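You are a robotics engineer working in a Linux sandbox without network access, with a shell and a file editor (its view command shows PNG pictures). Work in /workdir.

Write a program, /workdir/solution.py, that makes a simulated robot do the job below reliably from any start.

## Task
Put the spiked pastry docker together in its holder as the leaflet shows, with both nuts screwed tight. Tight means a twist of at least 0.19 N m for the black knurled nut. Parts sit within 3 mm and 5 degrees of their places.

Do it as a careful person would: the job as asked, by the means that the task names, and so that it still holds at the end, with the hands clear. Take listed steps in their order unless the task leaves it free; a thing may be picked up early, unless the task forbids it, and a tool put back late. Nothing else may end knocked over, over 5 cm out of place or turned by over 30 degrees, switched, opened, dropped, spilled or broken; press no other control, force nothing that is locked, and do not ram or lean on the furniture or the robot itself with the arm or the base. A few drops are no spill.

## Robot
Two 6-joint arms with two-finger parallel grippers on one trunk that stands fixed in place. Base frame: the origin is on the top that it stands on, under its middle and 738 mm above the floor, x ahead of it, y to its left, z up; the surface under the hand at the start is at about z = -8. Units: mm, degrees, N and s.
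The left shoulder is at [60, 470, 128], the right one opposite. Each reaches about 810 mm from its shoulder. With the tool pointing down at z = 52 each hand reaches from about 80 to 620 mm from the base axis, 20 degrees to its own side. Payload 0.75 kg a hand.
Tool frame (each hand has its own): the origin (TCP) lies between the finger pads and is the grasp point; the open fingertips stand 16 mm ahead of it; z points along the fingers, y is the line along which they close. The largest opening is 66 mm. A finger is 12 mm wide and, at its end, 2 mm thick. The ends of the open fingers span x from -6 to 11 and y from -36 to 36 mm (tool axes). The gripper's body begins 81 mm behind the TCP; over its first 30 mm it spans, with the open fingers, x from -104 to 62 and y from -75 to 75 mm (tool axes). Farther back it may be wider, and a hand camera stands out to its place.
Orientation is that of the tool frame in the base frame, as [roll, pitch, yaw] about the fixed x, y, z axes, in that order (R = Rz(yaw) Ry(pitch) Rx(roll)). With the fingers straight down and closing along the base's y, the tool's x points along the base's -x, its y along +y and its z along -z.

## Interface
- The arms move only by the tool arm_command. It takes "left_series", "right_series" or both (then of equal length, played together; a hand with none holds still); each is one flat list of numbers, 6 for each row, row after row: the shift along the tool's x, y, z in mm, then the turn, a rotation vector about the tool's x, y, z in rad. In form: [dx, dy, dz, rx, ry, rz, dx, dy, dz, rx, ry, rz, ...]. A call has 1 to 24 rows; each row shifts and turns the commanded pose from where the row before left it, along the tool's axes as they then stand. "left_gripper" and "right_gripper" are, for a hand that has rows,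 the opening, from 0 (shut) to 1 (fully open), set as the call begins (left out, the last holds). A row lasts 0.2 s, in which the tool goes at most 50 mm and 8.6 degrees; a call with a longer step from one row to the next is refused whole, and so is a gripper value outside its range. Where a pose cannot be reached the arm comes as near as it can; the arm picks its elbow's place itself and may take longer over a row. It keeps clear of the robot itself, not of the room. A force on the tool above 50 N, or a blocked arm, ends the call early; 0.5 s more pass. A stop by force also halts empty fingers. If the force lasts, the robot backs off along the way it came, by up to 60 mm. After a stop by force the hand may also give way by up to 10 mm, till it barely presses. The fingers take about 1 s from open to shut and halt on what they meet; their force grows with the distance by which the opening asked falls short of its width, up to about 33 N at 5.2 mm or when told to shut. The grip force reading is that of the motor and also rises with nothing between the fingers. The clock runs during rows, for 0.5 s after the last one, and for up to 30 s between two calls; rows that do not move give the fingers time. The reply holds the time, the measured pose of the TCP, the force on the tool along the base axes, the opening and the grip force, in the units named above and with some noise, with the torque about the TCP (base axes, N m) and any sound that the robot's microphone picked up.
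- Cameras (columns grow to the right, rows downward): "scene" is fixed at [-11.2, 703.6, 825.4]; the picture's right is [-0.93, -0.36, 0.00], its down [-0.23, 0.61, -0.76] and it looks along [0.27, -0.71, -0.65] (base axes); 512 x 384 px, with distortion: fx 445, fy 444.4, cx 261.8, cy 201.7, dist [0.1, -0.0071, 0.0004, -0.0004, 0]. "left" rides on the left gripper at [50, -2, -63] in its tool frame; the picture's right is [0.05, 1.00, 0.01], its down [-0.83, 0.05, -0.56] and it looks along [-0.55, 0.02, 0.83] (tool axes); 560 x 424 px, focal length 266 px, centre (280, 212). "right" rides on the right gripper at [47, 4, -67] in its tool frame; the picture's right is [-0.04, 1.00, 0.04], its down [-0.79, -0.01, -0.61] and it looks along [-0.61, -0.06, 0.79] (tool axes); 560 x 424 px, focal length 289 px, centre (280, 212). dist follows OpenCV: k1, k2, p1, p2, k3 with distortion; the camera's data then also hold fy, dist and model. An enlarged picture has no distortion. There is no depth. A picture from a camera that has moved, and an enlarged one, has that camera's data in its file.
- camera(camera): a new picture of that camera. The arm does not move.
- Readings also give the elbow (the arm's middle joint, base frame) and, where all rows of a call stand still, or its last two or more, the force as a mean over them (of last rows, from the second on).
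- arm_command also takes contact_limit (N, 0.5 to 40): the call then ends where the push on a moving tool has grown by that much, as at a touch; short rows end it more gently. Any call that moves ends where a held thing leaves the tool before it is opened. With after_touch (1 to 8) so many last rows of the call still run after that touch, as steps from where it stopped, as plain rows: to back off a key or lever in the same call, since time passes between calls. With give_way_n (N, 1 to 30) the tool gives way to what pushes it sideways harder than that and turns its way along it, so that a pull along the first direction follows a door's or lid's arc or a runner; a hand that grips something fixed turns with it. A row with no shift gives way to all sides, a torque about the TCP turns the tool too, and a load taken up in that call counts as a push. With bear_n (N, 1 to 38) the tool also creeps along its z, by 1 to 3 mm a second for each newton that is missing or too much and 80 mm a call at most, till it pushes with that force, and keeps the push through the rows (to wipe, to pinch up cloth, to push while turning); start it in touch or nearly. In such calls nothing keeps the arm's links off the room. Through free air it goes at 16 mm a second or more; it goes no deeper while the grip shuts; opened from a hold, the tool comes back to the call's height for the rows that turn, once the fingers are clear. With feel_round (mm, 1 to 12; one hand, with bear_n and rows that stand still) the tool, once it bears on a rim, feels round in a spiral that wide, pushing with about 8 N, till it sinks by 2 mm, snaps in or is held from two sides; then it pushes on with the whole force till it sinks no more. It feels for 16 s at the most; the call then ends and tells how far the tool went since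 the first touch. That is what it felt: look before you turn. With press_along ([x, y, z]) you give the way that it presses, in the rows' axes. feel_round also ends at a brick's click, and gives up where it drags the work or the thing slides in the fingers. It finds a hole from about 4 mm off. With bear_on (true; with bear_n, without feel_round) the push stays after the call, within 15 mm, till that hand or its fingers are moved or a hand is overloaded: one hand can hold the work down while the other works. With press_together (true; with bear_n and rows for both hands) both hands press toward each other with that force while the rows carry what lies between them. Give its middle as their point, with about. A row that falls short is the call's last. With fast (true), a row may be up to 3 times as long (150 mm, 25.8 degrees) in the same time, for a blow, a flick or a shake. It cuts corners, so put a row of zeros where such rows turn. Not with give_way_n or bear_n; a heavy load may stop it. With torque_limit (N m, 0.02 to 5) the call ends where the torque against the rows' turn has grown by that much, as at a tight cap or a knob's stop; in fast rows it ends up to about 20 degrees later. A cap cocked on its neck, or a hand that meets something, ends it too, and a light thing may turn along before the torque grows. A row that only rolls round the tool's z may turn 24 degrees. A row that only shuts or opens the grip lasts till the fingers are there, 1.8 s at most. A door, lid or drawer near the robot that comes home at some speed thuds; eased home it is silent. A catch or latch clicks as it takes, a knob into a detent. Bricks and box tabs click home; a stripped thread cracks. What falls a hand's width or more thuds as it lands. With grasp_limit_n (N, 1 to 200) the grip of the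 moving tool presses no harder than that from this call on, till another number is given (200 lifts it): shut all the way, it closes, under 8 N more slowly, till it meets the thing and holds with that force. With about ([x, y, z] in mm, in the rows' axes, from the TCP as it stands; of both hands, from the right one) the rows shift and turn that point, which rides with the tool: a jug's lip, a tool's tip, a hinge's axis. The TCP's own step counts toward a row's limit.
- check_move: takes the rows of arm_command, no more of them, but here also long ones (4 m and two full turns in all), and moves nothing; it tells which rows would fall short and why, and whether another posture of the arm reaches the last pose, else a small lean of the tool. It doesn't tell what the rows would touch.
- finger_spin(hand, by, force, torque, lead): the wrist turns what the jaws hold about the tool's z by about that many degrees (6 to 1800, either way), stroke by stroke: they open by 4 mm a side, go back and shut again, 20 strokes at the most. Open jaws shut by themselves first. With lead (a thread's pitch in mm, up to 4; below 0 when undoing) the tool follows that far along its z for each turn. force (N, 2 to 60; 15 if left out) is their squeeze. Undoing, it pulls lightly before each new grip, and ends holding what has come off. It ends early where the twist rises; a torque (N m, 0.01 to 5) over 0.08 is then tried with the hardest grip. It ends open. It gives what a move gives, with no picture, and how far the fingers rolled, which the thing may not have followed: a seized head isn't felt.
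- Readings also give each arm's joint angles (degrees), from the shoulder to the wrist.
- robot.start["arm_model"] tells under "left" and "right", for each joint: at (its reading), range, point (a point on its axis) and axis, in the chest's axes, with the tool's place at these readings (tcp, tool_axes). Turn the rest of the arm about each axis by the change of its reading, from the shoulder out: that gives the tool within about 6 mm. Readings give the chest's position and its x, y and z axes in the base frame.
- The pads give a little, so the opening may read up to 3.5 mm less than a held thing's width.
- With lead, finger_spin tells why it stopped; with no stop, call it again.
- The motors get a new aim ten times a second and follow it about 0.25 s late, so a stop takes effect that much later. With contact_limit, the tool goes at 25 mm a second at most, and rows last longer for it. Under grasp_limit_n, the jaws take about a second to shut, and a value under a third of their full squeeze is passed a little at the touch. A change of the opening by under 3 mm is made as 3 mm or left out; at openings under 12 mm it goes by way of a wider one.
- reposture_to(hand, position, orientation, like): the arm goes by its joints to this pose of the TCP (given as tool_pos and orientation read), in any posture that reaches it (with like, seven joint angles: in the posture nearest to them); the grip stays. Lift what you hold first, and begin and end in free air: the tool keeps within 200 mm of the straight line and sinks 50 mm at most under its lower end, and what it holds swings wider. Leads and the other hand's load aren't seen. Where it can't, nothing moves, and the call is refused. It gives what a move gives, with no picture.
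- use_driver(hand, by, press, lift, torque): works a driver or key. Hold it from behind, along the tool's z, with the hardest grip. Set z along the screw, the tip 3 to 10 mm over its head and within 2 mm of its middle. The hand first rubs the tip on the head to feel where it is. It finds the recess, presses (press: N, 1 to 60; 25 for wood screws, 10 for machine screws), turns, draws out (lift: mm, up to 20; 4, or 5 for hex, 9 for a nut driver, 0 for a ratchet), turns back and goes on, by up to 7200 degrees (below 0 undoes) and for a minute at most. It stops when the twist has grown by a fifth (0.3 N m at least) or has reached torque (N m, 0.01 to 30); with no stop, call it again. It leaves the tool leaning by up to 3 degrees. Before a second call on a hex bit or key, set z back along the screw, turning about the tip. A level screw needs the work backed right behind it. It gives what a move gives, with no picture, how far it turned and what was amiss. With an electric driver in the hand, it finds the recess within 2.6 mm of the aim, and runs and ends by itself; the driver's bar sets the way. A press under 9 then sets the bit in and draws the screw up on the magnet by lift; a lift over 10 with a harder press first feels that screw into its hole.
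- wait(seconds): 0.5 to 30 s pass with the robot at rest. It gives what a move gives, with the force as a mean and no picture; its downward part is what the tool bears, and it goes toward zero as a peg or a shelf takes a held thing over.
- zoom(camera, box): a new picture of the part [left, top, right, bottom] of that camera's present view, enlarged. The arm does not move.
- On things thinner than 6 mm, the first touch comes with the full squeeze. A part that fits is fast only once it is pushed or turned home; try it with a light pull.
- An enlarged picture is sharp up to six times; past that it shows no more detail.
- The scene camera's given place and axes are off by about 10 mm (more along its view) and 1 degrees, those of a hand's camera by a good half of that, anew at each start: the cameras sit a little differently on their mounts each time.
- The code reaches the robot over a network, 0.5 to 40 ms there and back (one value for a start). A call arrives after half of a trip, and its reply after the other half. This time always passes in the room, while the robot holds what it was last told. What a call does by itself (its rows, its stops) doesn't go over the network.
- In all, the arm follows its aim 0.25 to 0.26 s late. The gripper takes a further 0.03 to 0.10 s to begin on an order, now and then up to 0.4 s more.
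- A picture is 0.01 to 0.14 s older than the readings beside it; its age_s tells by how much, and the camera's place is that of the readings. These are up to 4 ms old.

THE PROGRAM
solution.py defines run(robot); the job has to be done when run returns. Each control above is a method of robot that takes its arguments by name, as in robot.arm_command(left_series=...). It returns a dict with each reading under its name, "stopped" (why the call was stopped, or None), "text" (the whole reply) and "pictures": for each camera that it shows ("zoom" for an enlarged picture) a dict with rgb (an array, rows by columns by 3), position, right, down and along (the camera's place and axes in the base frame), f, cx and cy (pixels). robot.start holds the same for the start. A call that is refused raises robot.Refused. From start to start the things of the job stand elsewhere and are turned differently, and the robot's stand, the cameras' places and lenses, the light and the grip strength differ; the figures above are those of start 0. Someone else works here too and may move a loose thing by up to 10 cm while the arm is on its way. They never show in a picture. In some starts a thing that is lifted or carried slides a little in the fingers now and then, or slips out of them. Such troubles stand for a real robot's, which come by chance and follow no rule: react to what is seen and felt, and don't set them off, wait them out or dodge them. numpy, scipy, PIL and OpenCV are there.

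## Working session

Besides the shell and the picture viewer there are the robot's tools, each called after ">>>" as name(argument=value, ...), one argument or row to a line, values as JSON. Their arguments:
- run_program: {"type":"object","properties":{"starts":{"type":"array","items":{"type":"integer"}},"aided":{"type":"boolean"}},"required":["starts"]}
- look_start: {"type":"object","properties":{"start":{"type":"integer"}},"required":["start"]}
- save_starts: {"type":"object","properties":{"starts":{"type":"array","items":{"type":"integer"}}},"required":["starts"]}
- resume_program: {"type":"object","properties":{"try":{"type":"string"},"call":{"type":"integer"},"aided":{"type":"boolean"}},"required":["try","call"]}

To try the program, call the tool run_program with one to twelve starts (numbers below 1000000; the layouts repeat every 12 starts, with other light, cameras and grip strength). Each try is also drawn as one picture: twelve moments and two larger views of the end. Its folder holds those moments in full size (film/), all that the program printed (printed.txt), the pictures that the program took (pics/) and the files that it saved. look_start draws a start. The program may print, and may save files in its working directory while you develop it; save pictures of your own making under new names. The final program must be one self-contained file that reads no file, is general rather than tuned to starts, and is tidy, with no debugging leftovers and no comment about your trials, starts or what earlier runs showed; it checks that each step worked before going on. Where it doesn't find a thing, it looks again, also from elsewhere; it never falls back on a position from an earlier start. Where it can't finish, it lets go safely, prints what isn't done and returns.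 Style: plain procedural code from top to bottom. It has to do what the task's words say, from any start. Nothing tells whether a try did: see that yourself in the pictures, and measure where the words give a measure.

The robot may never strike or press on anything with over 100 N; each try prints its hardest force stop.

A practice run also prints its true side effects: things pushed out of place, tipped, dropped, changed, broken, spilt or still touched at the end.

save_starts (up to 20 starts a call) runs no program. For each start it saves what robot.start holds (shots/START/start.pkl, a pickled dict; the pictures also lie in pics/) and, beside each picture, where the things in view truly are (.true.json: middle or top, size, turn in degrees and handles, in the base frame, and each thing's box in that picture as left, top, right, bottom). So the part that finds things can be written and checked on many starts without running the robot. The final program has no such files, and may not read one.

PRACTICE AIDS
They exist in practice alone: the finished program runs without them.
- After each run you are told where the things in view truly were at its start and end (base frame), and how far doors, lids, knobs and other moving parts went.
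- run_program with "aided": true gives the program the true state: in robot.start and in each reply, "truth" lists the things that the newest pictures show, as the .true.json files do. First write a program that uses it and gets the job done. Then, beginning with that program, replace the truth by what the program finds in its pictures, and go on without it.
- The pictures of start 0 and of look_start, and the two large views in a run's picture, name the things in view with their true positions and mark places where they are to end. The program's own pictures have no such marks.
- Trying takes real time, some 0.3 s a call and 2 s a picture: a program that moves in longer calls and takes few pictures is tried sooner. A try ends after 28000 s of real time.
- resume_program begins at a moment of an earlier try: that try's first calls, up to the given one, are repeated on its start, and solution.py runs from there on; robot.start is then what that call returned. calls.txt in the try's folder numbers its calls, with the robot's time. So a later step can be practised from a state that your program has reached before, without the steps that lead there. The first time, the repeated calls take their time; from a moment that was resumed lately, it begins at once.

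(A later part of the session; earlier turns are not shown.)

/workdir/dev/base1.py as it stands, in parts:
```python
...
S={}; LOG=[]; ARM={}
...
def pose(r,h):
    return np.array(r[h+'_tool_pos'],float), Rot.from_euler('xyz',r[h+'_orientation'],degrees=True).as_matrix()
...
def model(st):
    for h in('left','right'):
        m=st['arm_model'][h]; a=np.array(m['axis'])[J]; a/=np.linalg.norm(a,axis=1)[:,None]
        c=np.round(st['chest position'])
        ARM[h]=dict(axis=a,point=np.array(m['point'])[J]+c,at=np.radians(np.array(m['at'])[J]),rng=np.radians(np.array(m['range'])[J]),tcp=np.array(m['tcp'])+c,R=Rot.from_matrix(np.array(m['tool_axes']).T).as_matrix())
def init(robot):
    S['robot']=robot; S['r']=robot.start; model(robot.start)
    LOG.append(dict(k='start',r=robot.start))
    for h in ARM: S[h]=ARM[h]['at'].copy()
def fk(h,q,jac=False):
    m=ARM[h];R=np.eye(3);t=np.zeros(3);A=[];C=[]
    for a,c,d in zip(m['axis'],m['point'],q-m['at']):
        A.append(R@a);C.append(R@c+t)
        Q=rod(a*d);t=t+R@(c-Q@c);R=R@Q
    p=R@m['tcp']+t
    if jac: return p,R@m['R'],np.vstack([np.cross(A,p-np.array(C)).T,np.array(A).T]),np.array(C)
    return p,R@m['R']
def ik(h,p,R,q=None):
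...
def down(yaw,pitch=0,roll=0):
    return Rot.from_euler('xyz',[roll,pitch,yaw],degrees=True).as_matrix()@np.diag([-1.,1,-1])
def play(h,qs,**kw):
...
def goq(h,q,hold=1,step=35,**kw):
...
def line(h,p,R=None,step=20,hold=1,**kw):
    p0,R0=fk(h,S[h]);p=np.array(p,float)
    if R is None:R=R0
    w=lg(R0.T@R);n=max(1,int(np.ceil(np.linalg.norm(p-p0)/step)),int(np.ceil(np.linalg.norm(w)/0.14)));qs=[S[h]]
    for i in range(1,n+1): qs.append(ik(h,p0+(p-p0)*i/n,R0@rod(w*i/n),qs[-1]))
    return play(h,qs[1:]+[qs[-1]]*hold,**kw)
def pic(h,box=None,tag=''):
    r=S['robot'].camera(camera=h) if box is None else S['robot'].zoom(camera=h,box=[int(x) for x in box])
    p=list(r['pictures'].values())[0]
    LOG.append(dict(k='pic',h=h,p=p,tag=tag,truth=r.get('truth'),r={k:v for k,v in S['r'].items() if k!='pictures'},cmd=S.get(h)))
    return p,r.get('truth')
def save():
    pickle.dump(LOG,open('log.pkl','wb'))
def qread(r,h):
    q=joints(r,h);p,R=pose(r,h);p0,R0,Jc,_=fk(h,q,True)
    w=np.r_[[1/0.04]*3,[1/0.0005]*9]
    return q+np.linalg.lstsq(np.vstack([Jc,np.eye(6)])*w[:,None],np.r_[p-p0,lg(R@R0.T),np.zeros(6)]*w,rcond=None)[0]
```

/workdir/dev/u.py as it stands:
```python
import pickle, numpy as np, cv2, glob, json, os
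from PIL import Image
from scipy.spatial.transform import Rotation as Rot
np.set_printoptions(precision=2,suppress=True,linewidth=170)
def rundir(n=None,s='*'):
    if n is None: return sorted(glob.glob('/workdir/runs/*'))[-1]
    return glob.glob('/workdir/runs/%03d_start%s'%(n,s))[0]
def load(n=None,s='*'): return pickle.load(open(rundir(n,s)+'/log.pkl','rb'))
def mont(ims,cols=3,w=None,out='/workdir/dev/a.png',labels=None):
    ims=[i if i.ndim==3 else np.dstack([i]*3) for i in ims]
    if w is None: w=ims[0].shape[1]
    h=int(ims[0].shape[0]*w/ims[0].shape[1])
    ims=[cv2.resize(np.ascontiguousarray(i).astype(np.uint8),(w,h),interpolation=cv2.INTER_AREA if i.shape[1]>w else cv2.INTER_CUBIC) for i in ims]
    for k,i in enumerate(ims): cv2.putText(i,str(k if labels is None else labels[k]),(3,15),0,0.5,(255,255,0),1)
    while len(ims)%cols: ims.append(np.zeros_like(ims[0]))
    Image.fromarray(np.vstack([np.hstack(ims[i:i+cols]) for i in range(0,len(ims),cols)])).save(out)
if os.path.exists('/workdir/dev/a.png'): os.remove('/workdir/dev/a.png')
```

>>> run_program(
  starts=[10],
  aided=true,
)

```text
start 10: the program crashed; ended at 67 s after 90 calls; force stops 0; side effects: none; picture: runs/006_start10/film.png
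truly, at the start (base frame, mm): spiked wheel middle [340.0, 50.0, 5.0], turned -71.0 degrees; blue spacer middle [183.0, -24.0, 2.0], turned -116.0 degrees; spiked wheel middle [235.0, 85.0, 5.0], turned 104.0 degrees; blue spacer middle [95.0, 12.0, 2.0], turned 45.0 degrees; spiked wheel middle [269.0, -127.0, 5.0], turned -72.0 degrees; blue spacer middle [140.0, -92.0, 2.0], turned -178.0 degrees; spiked wheel middle [434.0, -114.0, 5.0], turned -141.0 degrees; side arm middle [483.0, -385.0, 16.0], turned -127.0 degrees; black knurled nut middle [215.0, -253.0, 4.0], turned 17.0 degrees; black knurled nut middle [158.0, -189.0, 4.0], turned 120.0 degrees; docker frame middle [359.0, -154.0, 73.0], turned -83.0 degrees; chestnut paste roll middle [410.0, 516.0, 16.0], turned -48.0 degrees; piston middle [449.0, 449.0, 37.0], turned -88.0 degrees; clear barrel middle [332.0, 376.0, 22.0], turned -98.0 degrees; paste board middle [410.0, 516.0, -2.0], turned -48.0 degrees; red seal ring middle [295.0, 505.0, -1.0]
truly, at the end (base frame, mm): spiked wheel middle [340.0, 50.0, 5.0], turned -71.0 degrees; blue spacer middle [183.0, -24.0, 2.0], turned -116.0 degrees; spiked wheel middle [235.0, 85.0, 5.0], turned 104.0 degrees; blue spacer middle [95.0, 12.0, 2.0], turned 45.0 degrees; spiked wheel middle [269.0, -127.0, 5.0], turned -72.0 degrees; blue spacer middle [140.0, -92.0, 2.0], turned -178.0 degrees; spiked wheel middle [434.0, -114.0, 5.0], turned -141.0 degrees; black knurled nut middle [215.0, -253.0, 4.0], turned 17.0 degrees; black knurled nut middle [158.0, -189.0, 4.0], turned 120.0 degrees; docker frame middle [359.0, -154.0, 73.0], turned -83.0 degrees; chestnut paste roll middle [410.0, 516.0, 16.0], turned -48.0 degrees; piston middle [449.0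, 449.0, 37.0], turned -88.0 degrees; clear barrel middle [332.0, 376.0, 22.0], turned -98.0 degrees; paste board middle [410.0, 516.0, -2.0], turned -48.0 degrees; red seal ring middle [295.0, 505.0, -1.0]; round knob middle [455.0, 330.0, 8.0], turned -101.0 degrees
Traceback (most recent call last):
  File "solution.py", line 86, in run
    play(h,[S[h]+np.radians(d)])
    ~~~~^^^^^^^^^^^^^^^^^^^^^^^^
  File "solution.py", line 46, in play
    r=S['robot'].arm_command(**{h+'_series':[float(x) for q in rows[i:i+24] for x in q]},**kw)
Refused: row 1 steps farther than a row can; nothing moved
```

```bash
cd /workdir/dev; python3 -c "import matplotlib; print(matplotlib.__version__)"; cat > t6.py <<'E'
from u import *
from base1 import *
L=load(6);model(L[0]['r']);h='right';seg=[];on=False
for l in L:
    if l['k']=='note':
        on=l['t']=='go'
        if on: seg.append([])
    elif on: seg[-1].append(l)
ims=[]
for g in seg:
    C=np.degrees([l['cmd'] for l in g]);Q=np.degrees([qread(l['r'],h) for l in g]);c0=C[0]-.1
    for j in range(6):
        im=np.full((300,300,3),255,np.uint8)
        for k in range(-3,3): cv2.line(im,(0,int(100-k*60)),(300,int(100-k*60)),(220,220,220));cv2.line(im,(int(200+k*60),0),(int(200+k*60),300),(220,220,220))
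        pts=np.c_[200+(C[:,j]-c0[j])*60,100-(Q[:,j]-c0[j])*60].astype(int)
        cv2.line(im,(0,300),(300,0),(200,200,255))
        for i,p in enumerate(pts): cv2.circle(im,tuple(int(x) for x in p),2,(0,0,0) if i<70 else (255,0,0) if i<86 else (0,180,0),-1)
        ims.append(im)
mont(ims,6)
E
python3 t6.py
```

```text
Traceback (most recent call last):
  File "<string>", line 1, in <module>
    import matplotlib; print(matplotlib.__version__)
    ^^^^^^^^^^^^^^^^^
ModuleNotFoundError: No module named 'matplotlib'
Traceback (most recent call last):
  File "/workdir/dev/t6.py", line 3, in <module>
    L=load(6);model(L[0]['r']);h='right';seg=[];on=False
  File "/workdir/dev/u.py", line 8, in load
    def load(n=None,s='*'): return pickle.load(open(rundir(n,s)+'/log.pkl','rb'))
                                               ~~~~^^^^^^^^^^^^^^^^^^^^^^^^^^^^^
FileNotFoundError: [Errno 2] No such file or directory: '/workdir/runs/006_start10/log.pkl'
```

View /workdir/dev/a.png

```text
The path /workdir/dev/a.png does not exist. Please provide a valid path.
```

```bash
cd /workdir; sed -i 's/play(h,\[S\[h\]+np.radians(d)\])/play(h,[S[h]+np.radians(d)*(k+1)\/(3 if abs(d)>1 else 1) for k in range(3 if abs(d)>1 else 1)])/' solution.py; tail -5 solution.py
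```

```text
        LOG.append(dict(k='note',t='go'))
        for d in [.1]*10+[-.1]*30+[.1]*30+[-.5]*8+[.5]*8+[-3,3,-3,3]:
            play(h,[S[h]+np.radians(d)*(k+1)/(3 if abs(d)>1 else 1) for k in range(3 if abs(d)>1 else 1)])
        LOG.append(dict(k='note',t='end'))
    save()
```

>>> run_program(
  starts=[10],
  aided=true,
)

```text
start 10: the program ran to its end; ended at 143 s after 186 calls; force stops 0; side effects: none; picture: runs/007_start10/film.png
truly, at the start (base frame, mm): spiked wheel middle [340.0, 50.0, 5.0], turned -71.0 degrees; blue spacer middle [183.0, -24.0, 2.0], turned -116.0 degrees; spiked wheel middle [235.0, 85.0, 5.0], turned 104.0 degrees; blue spacer middle [95.0, 12.0, 2.0], turned 45.0 degrees; spiked wheel middle [269.0, -127.0, 5.0], turned -72.0 degrees; blue spacer middle [140.0, -92.0, 2.0], turned -178.0 degrees; spiked wheel middle [434.0, -114.0, 5.0], turned -141.0 degrees; side arm middle [483.0, -385.0, 16.0], turned -127.0 degrees; black knurled nut middle [215.0, -253.0, 4.0], turned 17.0 degrees; black knurled nut middle [158.0, -189.0, 4.0], turned 120.0 degrees; docker frame middle [359.0, -154.0, 73.0], turned -83.0 degrees; chestnut paste roll middle [410.0, 516.0, 16.0], turned -48.0 degrees; piston middle [449.0, 449.0, 37.0], turned -88.0 degrees; clear barrel middle [332.0, 376.0, 22.0], turned -98.0 degrees; paste board middle [410.0, 516.0, -2.0], turned -48.0 degrees; red seal ring middle [295.0, 505.0, -1.0]
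truly, at the end (base frame, mm): spiked wheel middle [340.0, 50.0, 5.0], turned -71.0 degrees; blue spacer middle [183.0, -24.0, 2.0], turned -116.0 degrees; spiked wheel middle [235.0, 85.0, 5.0], turned 104.0 degrees; blue spacer middle [95.0, 12.0, 2.0], turned 45.0 degrees; spiked wheel middle [269.0, -127.0, 5.0], turned -72.0 degrees; blue spacer middle [140.0, -92.0, 2.0], turned -178.0 degrees; spiked wheel middle [434.0, -114.0, 5.0], turned -141.0 degrees; side arm middle [483.0, -385.0, 16.0], turned -127.0 degrees; black knurled nut middle [215.0, -253.0, 4.0], turned 17.0 degrees; black knurled nut middle [158.0, -189.0, 4.0], turned 120.0 degrees; docker frame middle [359.0, -154.0, 73.0], turned -83.0 degrees; chestnut paste roll middle [410.0, 516.0, 16.0], turned -48.0 degrees; piston middle [449.0, 449.0, 37.0], turned -88.0 degrees; clear barrel middle [332.0, 376.0, 22.0], turned -98.0 degrees; paste board middle [410.0, 516.0, -2.0], turned -48.0 degrees; red seal ring middle [295.0, 505.0, -1.0]
```

```bash
cd /workdir/dev; sed -i 's/load(6)/load(7)/' t6.py; python3 t6.py
```

```text
(no output)
```

View /workdir/dev/a.png

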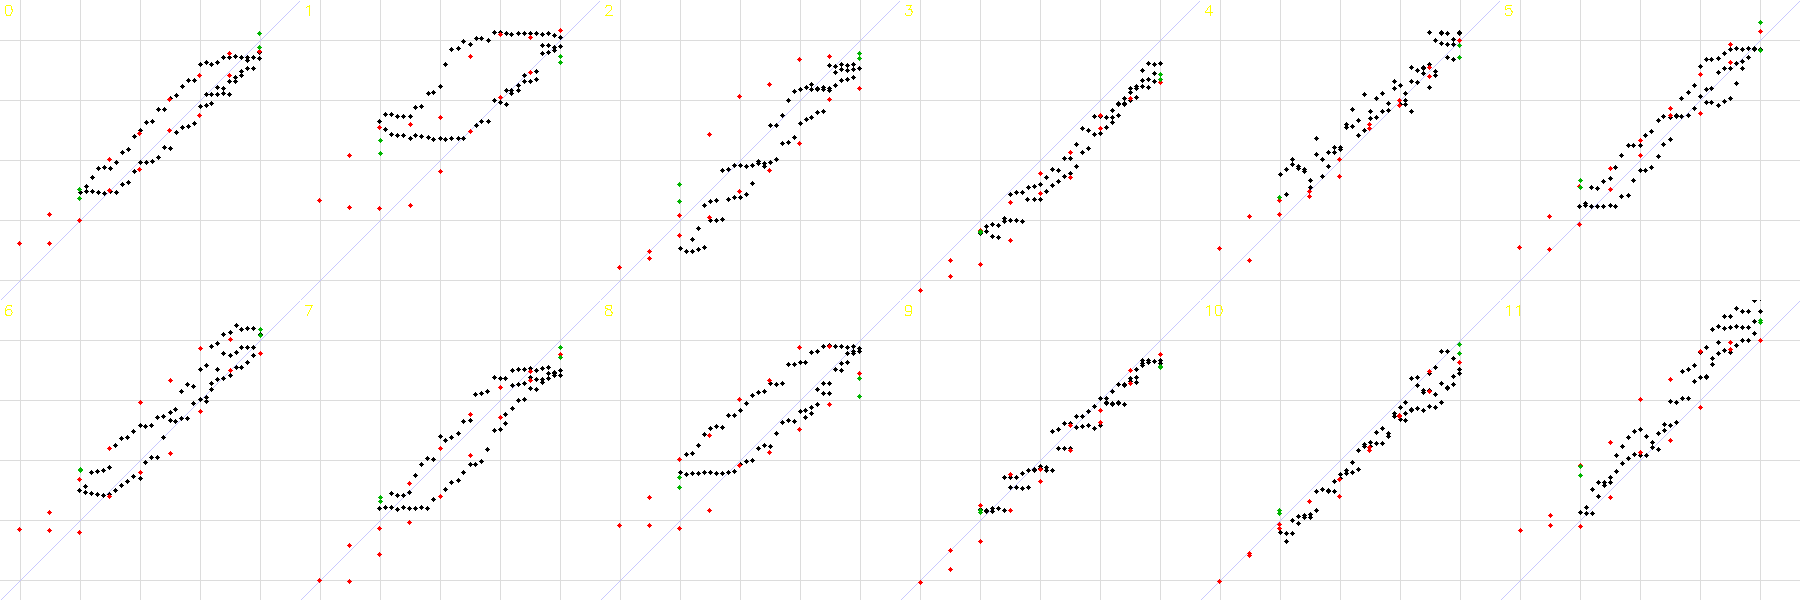

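```bash
cd /workdir; cat >> dev/base1.py <<'E'
OFF={'right':np.radians([-0.02,-0.15,0.25,-2.43,2.06,2.79])}
def tik(h,p,R,q=None):
    q=ik(h,np.array(p,float),R,q)
    return None if q is None else q-OFF[h]
def tpose(h): return fk(h,qread(S['r'],h)+OFF[h])
def note(*a): LOG.append(dict(k='note',t=' '.join(str(x) for x in a)))
def fine(h,xy,tol=0.2,gain=0.8,pt=np.zeros(3),n=15):
    es=[]
    for i in range(n):
        q=qread(S['r'],h);p,R,Jc,_=fk(h,q+OFF[h],True);e=xy-(p+R@pt)[:2];es.append(round(float(np.linalg.norm(e)),2))
        if es[-1]<tol: break
        d=np.zeros(6);d[3:5]=gain*np.linalg.solve(Jc[:2,3:5],e);play(h,[S[h]+d])
    return es
def zoomat(h,X,k,tag=''):
    st=S['robot'].start;c=st['pictures'][h];p0,R0=pose(st,h);p,R=tpose(h)
    cp=p+R@(R0.T@(c['position']-p0)+[-2.7,3,-.3]);Rc=R@R0.T@np.array([c['right'],c['down'],c['along']]).T
    v=Rc.T@(X-cp);u=v[:2]/v[2]*c['f']+[280,212];w=np.array([280,212])/k;u=np.clip(u,w,[560,424]-w)
    return pic(h,np.round(np.r_[u-w,u+w]),tag)
E
cat dev/base1.py > solution.py; cat >> solution.py <<'E'
def run(robot):
    init(robot); h='right'; rng=np.random.default_rng(0)
    for i in range(4):
        P=np.array([290,-50,200])+rng.uniform(-20,20,3)
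        goq(h,tik(h,P,down(90))); note('fine',fine(h,P[:2]))
        for k in range(8):
            line(h,fk(h,S[h])[0]-[0,0,1.5],hold=0); note('   ',tpose(h)[0]-P,fine(h,P[:2]))
    for nm,X,yaw in [('wheel',[151,-157,10],0),('spacer',[134,24,4],100),('nut',[343,-263,8],-130),('arm',[220,-399,18],0)]:
        X=np.array(X)
        goq(h,tik(h,[X[0],X[1],190],down(yaw)))
        for dz,pit in [(70,20),(45,0)]:
            R=down(yaw,pit);q=tik(h,X-R[:,2]*dz,R)
            if q is None: continue
            goq(h,q,hold=2); zoomat(h,X,2.2 if nm=='arm' else 3.5 if nm=='wheel' else 6,nm)
        goq(h,tik(h,[X[0],X[1],190],down(yaw)))
    A=np.array([289.5,-64.5,125])
    for yaw,off in [(85,[0,0,30]),(-5,[0,-30,35]),(175,[0,-30,35])]:
        goq(h,tik(h,A+off,down(yaw)),hold=2); pic(h,tag='frame'); zoomat(h,A-[0,0,5],5,'stud')
    for g in (.5,.3,0):
        play(h,[S[h]]*6,right_gripper=g); p,R=tpose(h); zoomat(h,p+R[:,2]*10,3,'fing'); note(S['r']['right_finger_gap'],S['r']['right_grasp_force'])
    save()
E
```

```text
(no output)
```

>>> run_program(
  starts=[6],
  aided=true,
)

```text
start 6: the program ran to its end; ended at 389 s after 492 calls; force stops 0; side effects: none; picture: runs/008_start6/film.png
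truly, at the start (base frame, mm): spiked wheel middle [209.0, 166.0, 3.0], turned 17.0 degrees; blue spacer middle [410.0, -50.0, 0.0], turned -122.0 degrees; spiked wheel middle [151.0, -157.0, 3.0], turned -12.0 degrees; blue spacer middle [334.0, 31.0, 0.0], turned 174.0 degrees; spiked wheel middle [335.0, 122.0, 3.0], turned -54.0 degrees; blue spacer middle [134.0, 24.0, 0.0], turned -147.0 degrees; spiked wheel middle [220.0, -309.0, 3.0], turned 18.0 degrees; side arm middle [220.0, -399.0, 14.0], turned 25.0 degrees; black knurled nut middle [343.0, -263.0, 2.0], turned 113.0 degrees; black knurled nut middle [378.0, -147.0, 2.0], turned 10.0 degrees; chestnut paste roll middle [449.0, 455.0, 16.0], turned -96.0 degrees; clear barrel middle [342.0, 395.0, 20.0], turned -75.0 degrees; red seal ring middle [359.0, 483.0, -2.0]; paste board middle [449.0, 455.0, -3.0], turned -96.0 degrees; piston middle [480.0, 382.0, 35.0], turned -65.0 degrees; docker frame middle [282.0, -149.0, 66.0], turned -95.0 degrees
truly, at the end (base frame, mm): spiked wheel middle [209.0, 166.0, 3.0], turned 17.0 degrees; blue spacer middle [410.0, -50.0, 0.0], turned -122.0 degrees; spiked wheel middle [151.0, -157.0, 3.0], turned -12.0 degrees; blue spacer middle [334.0, 31.0, 0.0], turned 174.0 degrees; spiked wheel middle [335.0, 122.0, 3.0], turned -54.0 degrees; blue spacer middle [134.0, 24.0, 0.0], turned -147.0 degrees; spiked wheel middle [220.0, -309.0, 3.0], turned 18.0 degrees; side arm middle [220.0, -399.0, 14.0], turned 25.0 degrees; black knurled nut middle [378.0, -147.0, 2.0], turned 10.0 degrees; docker frame middle [282.0, -149.0, 66.0], turned -95.0 degrees; chestnut paste roll middle [449.0, 455.0, 16.0], turned -96.0 degrees; clear barrel middle [342.0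, 395.0, 20.0], turned -75.0 degrees; docker leaflet middle [573.0, -99.0, 119.0], turned -91.0 degrees; red seal ring middle [359.0, 483.0, -2.0]; paste board middle [449.0, 455.0, -3.0], turned -96.0 degrees; piston middle [480.0, 382.0, 35.0], turned -65.0 degrees
```

```bash
cd /workdir/dev; cat > show.py <<'E'
from u import *
import sys
L=load(int(sys.argv[1]))
for l in L:
    if l['k']=='note': print(l['t'])
P=[l for l in L if l['k']=='pic']
if len(sys.argv)>4: P=P[eval(sys.argv[4])]
if P: mont([l['p']['rgb'] for l in P],int(sys.argv[2]),int(sys.argv[3]),labels=[f"{i} {l['tag']}" for i,l in enumerate(P)])
E
python3 show.py 8 5 380
```

```text
fine [2.26, 1.16, 1.4, 1.47, 0.38, 0.38, 0.38, 0.44, 1.7, 0.21, 0.21, 0.21, 0.21, 0.21, 0.21]
    [ 0.68  2.63 -1.86] [2.72, 1.12, 0.11]
    [-0.13 -0.26 -5.41] [0.29, 0.29, 0.22, 0.37, 0.46, 0.46, 0.58, 0.68, 0.53, 0.82, 0.9, 0.96, 0.63, 0.63, 0.58]
    [ 0.47  1.04 -5.58] [1.14, 1.65, 1.15, 1.01, 1.6, 1.59, 0.47, 0.55, 0.56, 0.15]
    [-0.05  0.01 -8.54] [0.06]
    [ 0.35  0.89 -8.47] [0.96, 1.3, 0.9, 0.87, 0.81, 0.85, 0.63, 0.99, 0.84, 0.86, 0.86, 0.86, 1.67, 1.2, 0.8]
    [ -0.22   0.01 -12.2 ] [0.22, 0.22, 0.22, 0.22, 0.22, 0.36, 0.86, 0.49, 0.51, 0.97, 0.97, 0.52, 0.52, 1.32, 0.29]
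    [  0.76   1.11 -11.95] [1.34, 0.68, 0.27, 0.27, 0.16]
    [  0.05   0.19 -14.02] [0.2, 0.32, 0.32, 0.32, 0.32, 0.32, 0.41, 0.41, 0.29, 0.29, 0.29, 0.29, 0.71, 0.73, 0.39]
fine [0.52, 0.62, 0.62, 0.62, 0.63, 0.63, 0.99, 1.0, 0.38, 0.38, 0.38, 1.63, 0.55, 0.55, 0.55]
    [-1.64 -0.1  -2.34] [1.64, 0.95, 1.04, 1.23, 1.07, 0.86, 0.47, 0.51, 0.59, 0.35, 0.26, 0.26, 0.26, 0.26, 0.74]
    [-0.97 -0.11 -5.1 ] [0.98, 0.29, 0.29, 0.29, 0.2, 1.43, 1.54, 1.03, 1.03, 0.28, 0.7, 0.7, 0.24, 0.42, 0.68]
    [-0.07  0.66 -6.73] [0.67, 1.21, 0.64, 0.24, 0.23, 0.28, 0.48, 0.38, 0.81, 0.31, 0.31, 0.31, 0.2, 0.29, 0.29]
    [ 0.33  1.93 -8.27] [1.96, 1.77, 0.75, 1.24, 0.93, 0.93, 0.62, 0.91, 1.16, 1.27, 0.71, 0.93, 0.37, 0.37, 0.37]
    [  0.33  -0.03 -10.16] [0.33, 0.48, 0.48, 0.34, 0.62, 0.62, 0.25, 0.16]
    [ -0.05   0.25 -13.56] [0.25, 0.25, 0.54, 0.54, 0.76, 0.76, 0.24, 0.73, 0.73, 0.83, 1.0, 0.97, 1.04, 0.7, 0.79]
    [  0.86   1.04 -15.17] [1.34, 0.8, 1.58, 1.14, 1.12, 0.86, 0.86, 1.47, 0.48, 0.48, 0.15]
    [  0.35   1.02 -18.28] [1.08, 0.65, 0.35, 0.47, 0.88, 0.88, 0.44, 0.98, 0.98, 0.87, 0.75, 0.37, 0.37, 0.37, 0.37]
fine [0.7, 0.8, 0.8, 0.41, 0.5, 0.5, 0.81, 0.95, 1.35, 0.95, 0.96, 1.54, 0.59, 0.98, 0.85]
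    [-0.52  0.43 -4.57] [0.67, 0.74, 1.31, 1.0, 0.97, 0.97, 0.72, 1.1, 1.29, 0.51, 0.52, 1.04, 0.44, 0.44, 0.62]
    [-0.21 -0.09 -7.4 ] [0.23, 0.14]
    [ 0.09  0.32 -8.22] [0.33, 0.33, 0.33, 0.43, 0.29, 0.29, 0.65, 0.96, 0.26, 0.39, 0.36, 0.36, 0.45, 0.47, 0.48]
    [  0.37   0.08 -13.97] [0.38, 0.43, 0.5, 0.5, 0.5, 0.64, 0.78, 0.79, 0.32, 0.24, 0.24, 0.24, 0.47, 0.55, 0.46]
    [  0.4    0.31 -12.39] [0.51, 0.35, 0.37, 0.36, 0.36, 0.59, 0.69, 1.01, 0.7, 0.94, 1.12, 1.16, 1.27, 0.73, 0.34]
    [  0.2    0.21 -13.88] [0.29, 0.36, 0.24, 0.19]
    [  0.27   0.27 -16.27] [0.38, 0.14]
    [ -0.2   -0.51 -21.23] [0.55, 0.55, 0.69, 0.63, 0.63, 2.02, 1.44, 0.33, 0.33, 0.33, 0.31, 0.36, 0.36, 0.36, 0.77]
fine [2.06, 0.73, 0.49, 0.18]
    [ 0.45  0.49 -1.78] [0.66, 1.12, 0.76, 0.67, 0.5, 0.5, 1.89, 0.78, 0.53, 0.88, 1.27, 0.64, 0.64, 0.64, 0.52]
    [-1.58  0.28 -4.02] [1.6, 0.36, 0.28, 0.24, 0.24, 0.24, 0.24, 2.17, 1.48, 0.85, 0.91, 1.21, 1.31, 1.06, 0.28]
    [ 0.12  1.25 -5.62] [1.26, 1.3, 0.52, 0.32, 0.32, 0.37, 0.37, 1.19, 0.87, 0.88, 0.92, 1.78, 1.43, 1.44, 1.19]
    [-1.08 -0.95 -9.81] [1.44, 0.53, 0.53, 0.53, 0.68, 1.03, 0.66, 0.66, 0.66, 0.66, 1.86, 1.32, 1.04, 1.45, 1.06]
    [-0.28 -0.05 -9.77] [0.29, 0.19]
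    [  0.5    0.94 -11.31] [1.07, 0.31, 0.3, 0.23, 0.23, 2.04, 0.82, 0.27, 0.27, 0.27, 0.73, 0.8, 0.52, 0.52, 0.52]
    [  1.43  -0.34 -12.97] [1.47, 1.33, 0.91, 1.01, 0.99, 0.57, 0.6, 0.64, 0.8, 1.24, 1.18, 1.1, 0.59, 0.44, 0.37]
    [ -0.97   0.22 -14.47] [1.0, 0.87, 0.77, 1.13, 1.11, 0.96, 1.15, 1.21, 1.12, 1.74, 0.99, 1.07, 0.41, 0.41, 0.4]
33.0 0.0
20.0 0.1
0.0 24.8
```

View /workdir/dev/a.png

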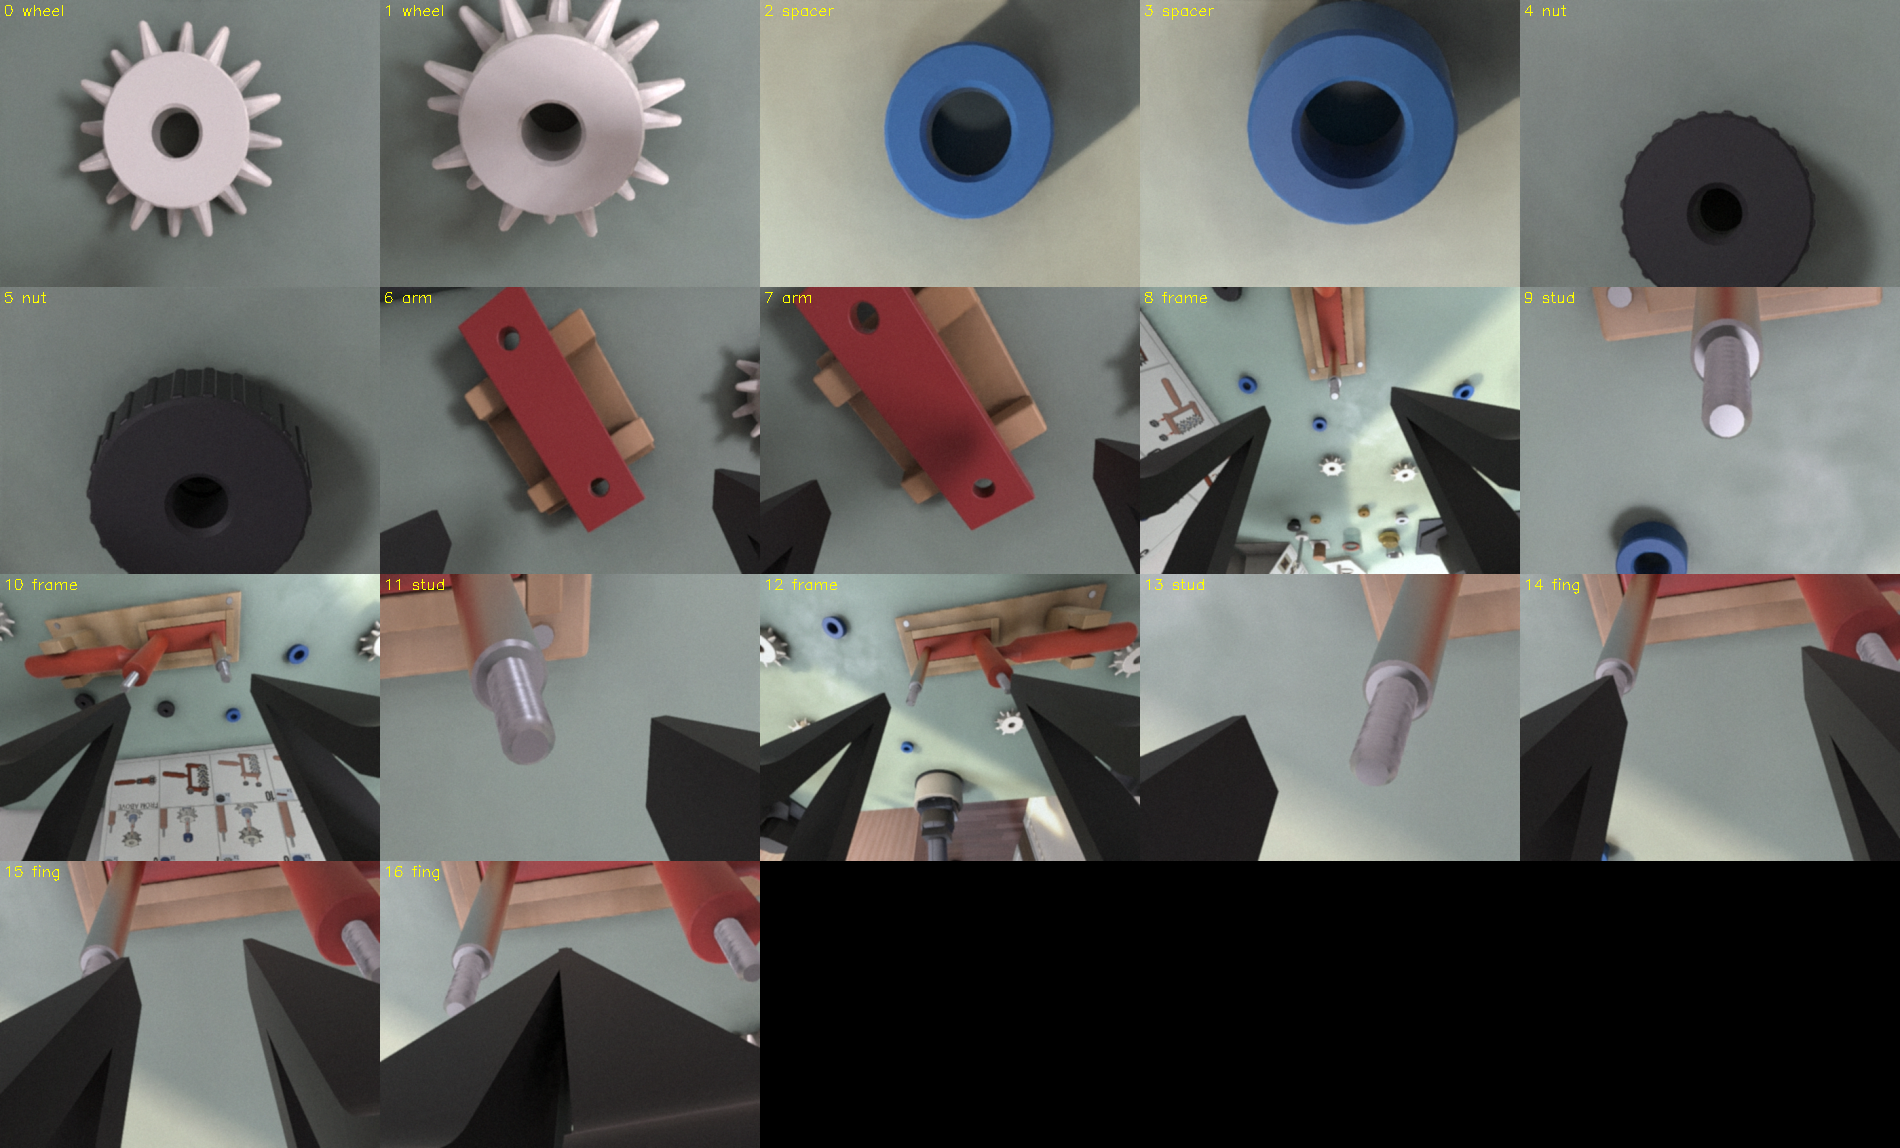

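```bash
cd /workdir/dev; cat > t7.py <<'E'
from u import *
from base1 import *
L=load(8);model(L[0]['r']);h='right'
M=[l for l in L if l['k']=='move'][:42]
for a,b in zip(M[:-1],M[1:]):
    print(np.degrees(b['cmd']-a['cmd'])[1:5],'->',np.degrees(qread(b['r'],h)-qread(a['r'],h)),fk(h,b['cmd'])[0]-fk(h,a['cmd'])[0],pose(b['r'],h)[0]-pose(a['r'],h)[0])
E
python3 t7.py | sed 's/  */ /g'
```

```text
[ 0. 0. 0.36 -0.37] -> [-0.02 0.04 -0.09 0.17 -0.29 -0.16] [-0.44 1.75 0.11] [0.3 1.4 0.2]
[ 0. 0. 0.26 -0.05] -> [ 0.02 0.01 -0.04 0.23 -0.42 -0.05] [-0.69 0.62 0.05] [0. 1.9 0.2]
[0. 0. 0.04 0.32] -> [-0. 0.01 -0.01 0.01 -0.01 -0.05] [-0.68 -0.89 -0.04] [0. 0.1 0. ]
[0. 0. 0.03 0.34] -> [ 0.01 0. 0.01 0.13 0.37 -0.2 ] [-0.69 -0.95 -0.04] [-1.1 -0.9 -0.1]
[ 0. 0. -0.08 0.03] -> [0. 0. 0. 0. 0. 0.] [ 0.19 -0.24 -0.02] [0. 0. 0.]
[ 0. 0. -0.08 0.03] -> [0. 0. 0. 0. 0. 0.] [ 0.19 -0.24 -0.02] [0. 0. 0.]
[ 0. 0. -0.08 0.03] -> [ 0.02 0. -0.01 -0.02 0.09 -0.09] [ 0.19 -0.24 -0.02] [-0.2 -0.2 0. ]
[ 0. 0. -0.1 -0.03] -> [-0.02 -0.02 0.03 -0.29 0.37 -0. ] [ 0.34 -0.07 -0.01] [ 0.3 -1.8 0. ]
[ 0. 0. 0.17 -0.35] -> [-0.01 0.06 -0.11 0.2 -0.26 -0.01] [0.11 1.36 0.07] [0.1 1.5 0.1]
[ 0. 0. 0.01 -0.05] -> [0. 0. 0. 0. 0. 0.] [0.04 0.17 0.01] [0. 0. 0.]
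[ 0. 0. 0.01 -0.05] -> [0. 0. 0. 0. 0. 0.] [0.04 0.17 0.01] [0. 0. 0.]
[ 0. 0. 0.01 -0.05] -> [0. 0. 0. 0. 0. 0.] [0.04 0.17 0.01] [0. 0. 0.]
[ 0. 0. 0.01 -0.05] -> [0. 0. 0. 0. 0. 0.] [0.04 0.17 0.01] [0. 0. 0.]
[ 0. 0. 0.01 -0.05] -> [0. 0. 0. 0. 0. 0.] [0.04 0.17 0.01] [0. 0. 0.]
[ 0. 0. 0.01 -0.05] -> [ 0.01 0.15 -0.27 0.17 -0.26 0. ] [0.04 0.17 0.01] [0.4 2. 0.2]
[-0. 0.29 0. -0.29] -> [ 0.01 -0.01 0.02 0.01 -0.26 0. ] [-0. -0. -1.5] [0.3 0.8 0. ]
[ 0. 0. -0.16 0.6 ] -> [-0.01 0. 0.04 -0.12 0.4 -0. ] [-0.55 -2.1 -0.11] [-0.3 -1.6 -0.3]
[ 0. 0. -0.04 0.25] -> [-0.01 0. 0.32 0. -0.02 -0.01] [-0.31 -0.84 -0.03] [-0.4 -0.9 -1.7]
[ 0. 0.29 0. -0.29] -> [-0. 0.02 0.28 -0.03 -0.17 -0.01] [-0. -0. -1.5] [-0.1 -0.4 -1.7]
[ 0. 0. 0. -0.07] -> [0. 0. 0. 0. 0. 0.] [0.1 0.21 0.01] [0. 0. 0.]
[ 0. 0. 0. -0.07] -> [ 0. 0.01 -0.01 0. -0.01 0. ] [0.1 0.21 0.01] [0. 0.1 0. ]
[ 0. 0. -0.01 -0.05] -> [ 0. -0.03 0.05 0. -0.02 0. ] [0.1 0.14 0. ] [-0.1 -0.1 0. ]
[ 0. 0. -0.01 -0.08] -> [-0.01 0.01 -0.02 -0. 0.05 -0. ] [0.19 0.23 0.01] [ 0. -0.1 0. ]
[ 0. 0. -0. -0.1] -> [0. 0. 0. 0. 0. 0.] [0.19 0.31 0.01] [0. 0. 0.]
[ 0. 0. -0. -0.1] -> [-0.02 -0.02 -0.01 -0.09 -0.23 -0.01] [0.19 0.31 0.01] [0.8 0.4 0.2]
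[0. 0. 0.11 0.08] -> [-0. 0. 0.07 -0. -0.11 -0. ] [-0.46 -0.05 0.01] [ 0.1 0.1 -0.4]
[0. 0. 0.12 0.1 ] -> [ 0.01 -0. -0. -0.01 0.21 0.01] [-0.53 -0.12 0.01] [-0.4 -0.6 0. ]
[ 0. 0. 0.11 -0.06] -> [ 0.01 0.03 -0.07 0.33 -0.03 -0. ] [-0.21 0.37 0.03] [-0.9 1. 0.2]
[ 0. 0. -0.19 0.02] -> [ 0.01 -0. 0.01 0. 0. 0. ] [ 0.52 -0.4 -0.04] [-0.1 0. 0. ]
[ 0. 0. -0.21 0.01] -> [-0.01 0.01 0.04 -0.5 0.01 0. ] [ 0.6 -0.4 -0.04] [ 1.5 -1.1 -0.4]
[ 0. 0. 0.22 -0.03] -> [ 0.01 -0.02 -0. 0.38 0.07 -0. ] [-0.61 0.46 0.04] [-1.4 0.5 0.2]
[ 0. 0. -0.12 -0.09] -> [0. 0. 0. 0. 0. 0.] [ 0.5 0.06 -0.01] [0. 0. 0.]
[ 0. 0. -0.12 -0.09] -> [-0.01 0.02 -0. -0.11 -0.27 -0. ] [ 0.5 0.06 -0.01] [ 0.9 0.6 -0.1]
[ 0. 0. -0.01 0.13] -> [0. 0. 0. 0. 0. 0.] [-0.21 -0.41 -0.02] [0. 0. 0.]
[ 0. 0.28 0. -0.28] -> [ 0. -0.03 0.02 0.01 -0.18 0. ] [-0. -0. -1.5] [0.2 0.5 0.2]
[ 0. 0. -0.02 0.26] -> [ 0. 0.02 0.23 -0.19 0.55 0.01] [-0.38 -0.83 -0.03] [-0.8 -2.6 -1.5]
[ 0. 0. 0.11 -0.36] -> [-0.01 -0.03 0.06 0.18 -0.19 -0.01] [0.28 1.29 0.06] [-0.3 0.6 -0.1]
[ 0. 0. -0.02 -0.26] -> [ 0.01 0. -0.04 0. -0.01 0.01] [0.5 0.77 0.03] [0. 0.2 0.2]
[ 0. 0. -0.04 -0.23] -> [ 0.01 0.03 -0.08 -0.29 -0.6 0.01] [0.51 0.62 0.03] [2. 1.6 0.2]
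[0. 0. 0.18 0.32] -> [-0.02 -0.01 0.01 0.37 -0.06 -0.02] [-1.1 -0.66 -0.02] [-0.9 0.7 0.1]
[ 0. 0. -0.08 0.36] -> [-0.01 0. 0.35 0.04 0.06 -0.01] [-0.37 -1.22 -0.06] [-0.8 -1.2 -1.9]
```

```bash
cd /workdir; cat dev/base1.py > solution.py; cat >> solution.py <<'E'
def run(robot):
    init(robot); h='right'; rng=np.random.default_rng(0)
    goq(h,tik(h,[290,-80,200],down(90)))
    for tw in (0,0.7,2.0):
        note('go')
        for j in (3,4):
            for d in [.04]*12+[-.04]*16+[.04]*10:
                q=S[h]+np.radians(d)*np.eye(6)[j]
                play(h,[q+np.radians(tw)*np.eye(6)[5],q])
        for j in (0,2):
            for d in [.04]*24+[-.04]*0:
                q=S[h]+np.radians(d)*np.eye(6)[j]
                play(h,[q+np.radians(tw)*np.eye(6)[5],q])
        note('end')
    save()
E
```

```text
(no output)
```

>>> run_program(
  starts=[6],
  aided=true,
)

```text
start 6: the program ran to its end; ended at 351 s after 373 calls; force stops 0; side effects: none; picture: runs/009_start6/film.png
truly, at the start (base frame, mm): spiked wheel middle [209.0, 166.0, 3.0], turned 17.0 degrees; blue spacer middle [410.0, -50.0, 0.0], turned -122.0 degrees; spiked wheel middle [151.0, -157.0, 3.0], turned -12.0 degrees; blue spacer middle [334.0, 31.0, 0.0], turned 174.0 degrees; spiked wheel middle [335.0, 122.0, 3.0], turned -54.0 degrees; blue spacer middle [134.0, 24.0, 0.0], turned -147.0 degrees; spiked wheel middle [220.0, -309.0, 3.0], turned 18.0 degrees; side arm middle [220.0, -399.0, 14.0], turned 25.0 degrees; black knurled nut middle [343.0, -263.0, 2.0], turned 113.0 degrees; black knurled nut middle [378.0, -147.0, 2.0], turned 10.0 degrees; chestnut paste roll middle [449.0, 455.0, 16.0], turned -96.0 degrees; clear barrel middle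 [342.0, 395.0, 20.0], turned -75.0 degrees; red seal ring middle [359.0, 483.0, -2.0]; paste board middle [449.0, 455.0, -3.0], turned -96.0 degrees; piston middle [480.0, 382.0, 35.0], turned -65.0 degrees; docker frame middle [282.0, -149.0, 66.0], turned -95.0 degrees
truly, at the end (base frame, mm): spiked wheel middle [209.0, 166.0, 3.0], turned 17.0 degrees; blue spacer middle [410.0, -50.0, 0.0], turned -122.0 degrees; spiked wheel middle [151.0, -157.0, 3.0], turned -12.0 degrees; blue spacer middle [334.0, 31.0, 0.0], turned 174.0 degrees; spiked wheel middle [335.0, 122.0, 3.0], turned -54.0 degrees; blue spacer middle [134.0, 24.0, 0.0], turned -147.0 degrees; spiked wheel middle [220.0, -309.0, 3.0], turned 18.0 degrees; side arm middle [220.0, -399.0, 14.0], turned 25.0 degrees; black knurled nut middle [343.0, -263.0, 2.0], turned 113.0 degrees; black knurled nut middle [378.0, -147.0, 2.0], turned 10.0 degrees; docker frame middle [282.0, -149.0, 66.0], turned -95.0 degrees; chestnut paste roll middle [449.0, 455.0, 16.0], turned -96.0 degrees; clear barrel middle [342.0, 395.0, 20.0], turned -75.0 degrees; red seal ring middle [359.0, 483.0, -2.0]; paste board middle [449.0, 455.0, -3.0], turned -96.0 degrees; piston middle [480.0, 382.0, 35.0], turned -65.0 degrees
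```

```bash
cd /workdir/dev; cat > t6.py <<'E'
from u import *
from base1 import *
L=load(9);model(L[0]['r']);h='right';seg=[];on=False
for l in L:
    if l['k']=='note':
        on=l['t']=='go'
        if on: seg.append([])
    elif on: seg[-1].append(l)
ims=[]
for g in seg:
    C=np.degrees([l['cmd'] for l in g]);Q=np.degrees([qread(l['r'],h) for l in g]);c0=C[0]
    for j in range(6):
        im=np.full((220,260,3),255,np.uint8)
        for k in range(-3,6): cv2.line(im,(0,int(140-k*30)),(300,int(140-k*30)),(220,220,220))
        for i in range(len(C)):
            cv2.circle(im,(2*i+5,int(140-(C[i,j]-c0[j])*120)),1,(0,0,255),-1);cv2.circle(im,(2*i+5,int(140-(Q[i,j]-Q[0,j])*120)),1,(255,0,0),-1)
        ims.append(im)
mont(ims,6)
E
python3 t6.py
```

```text
(no output)
```

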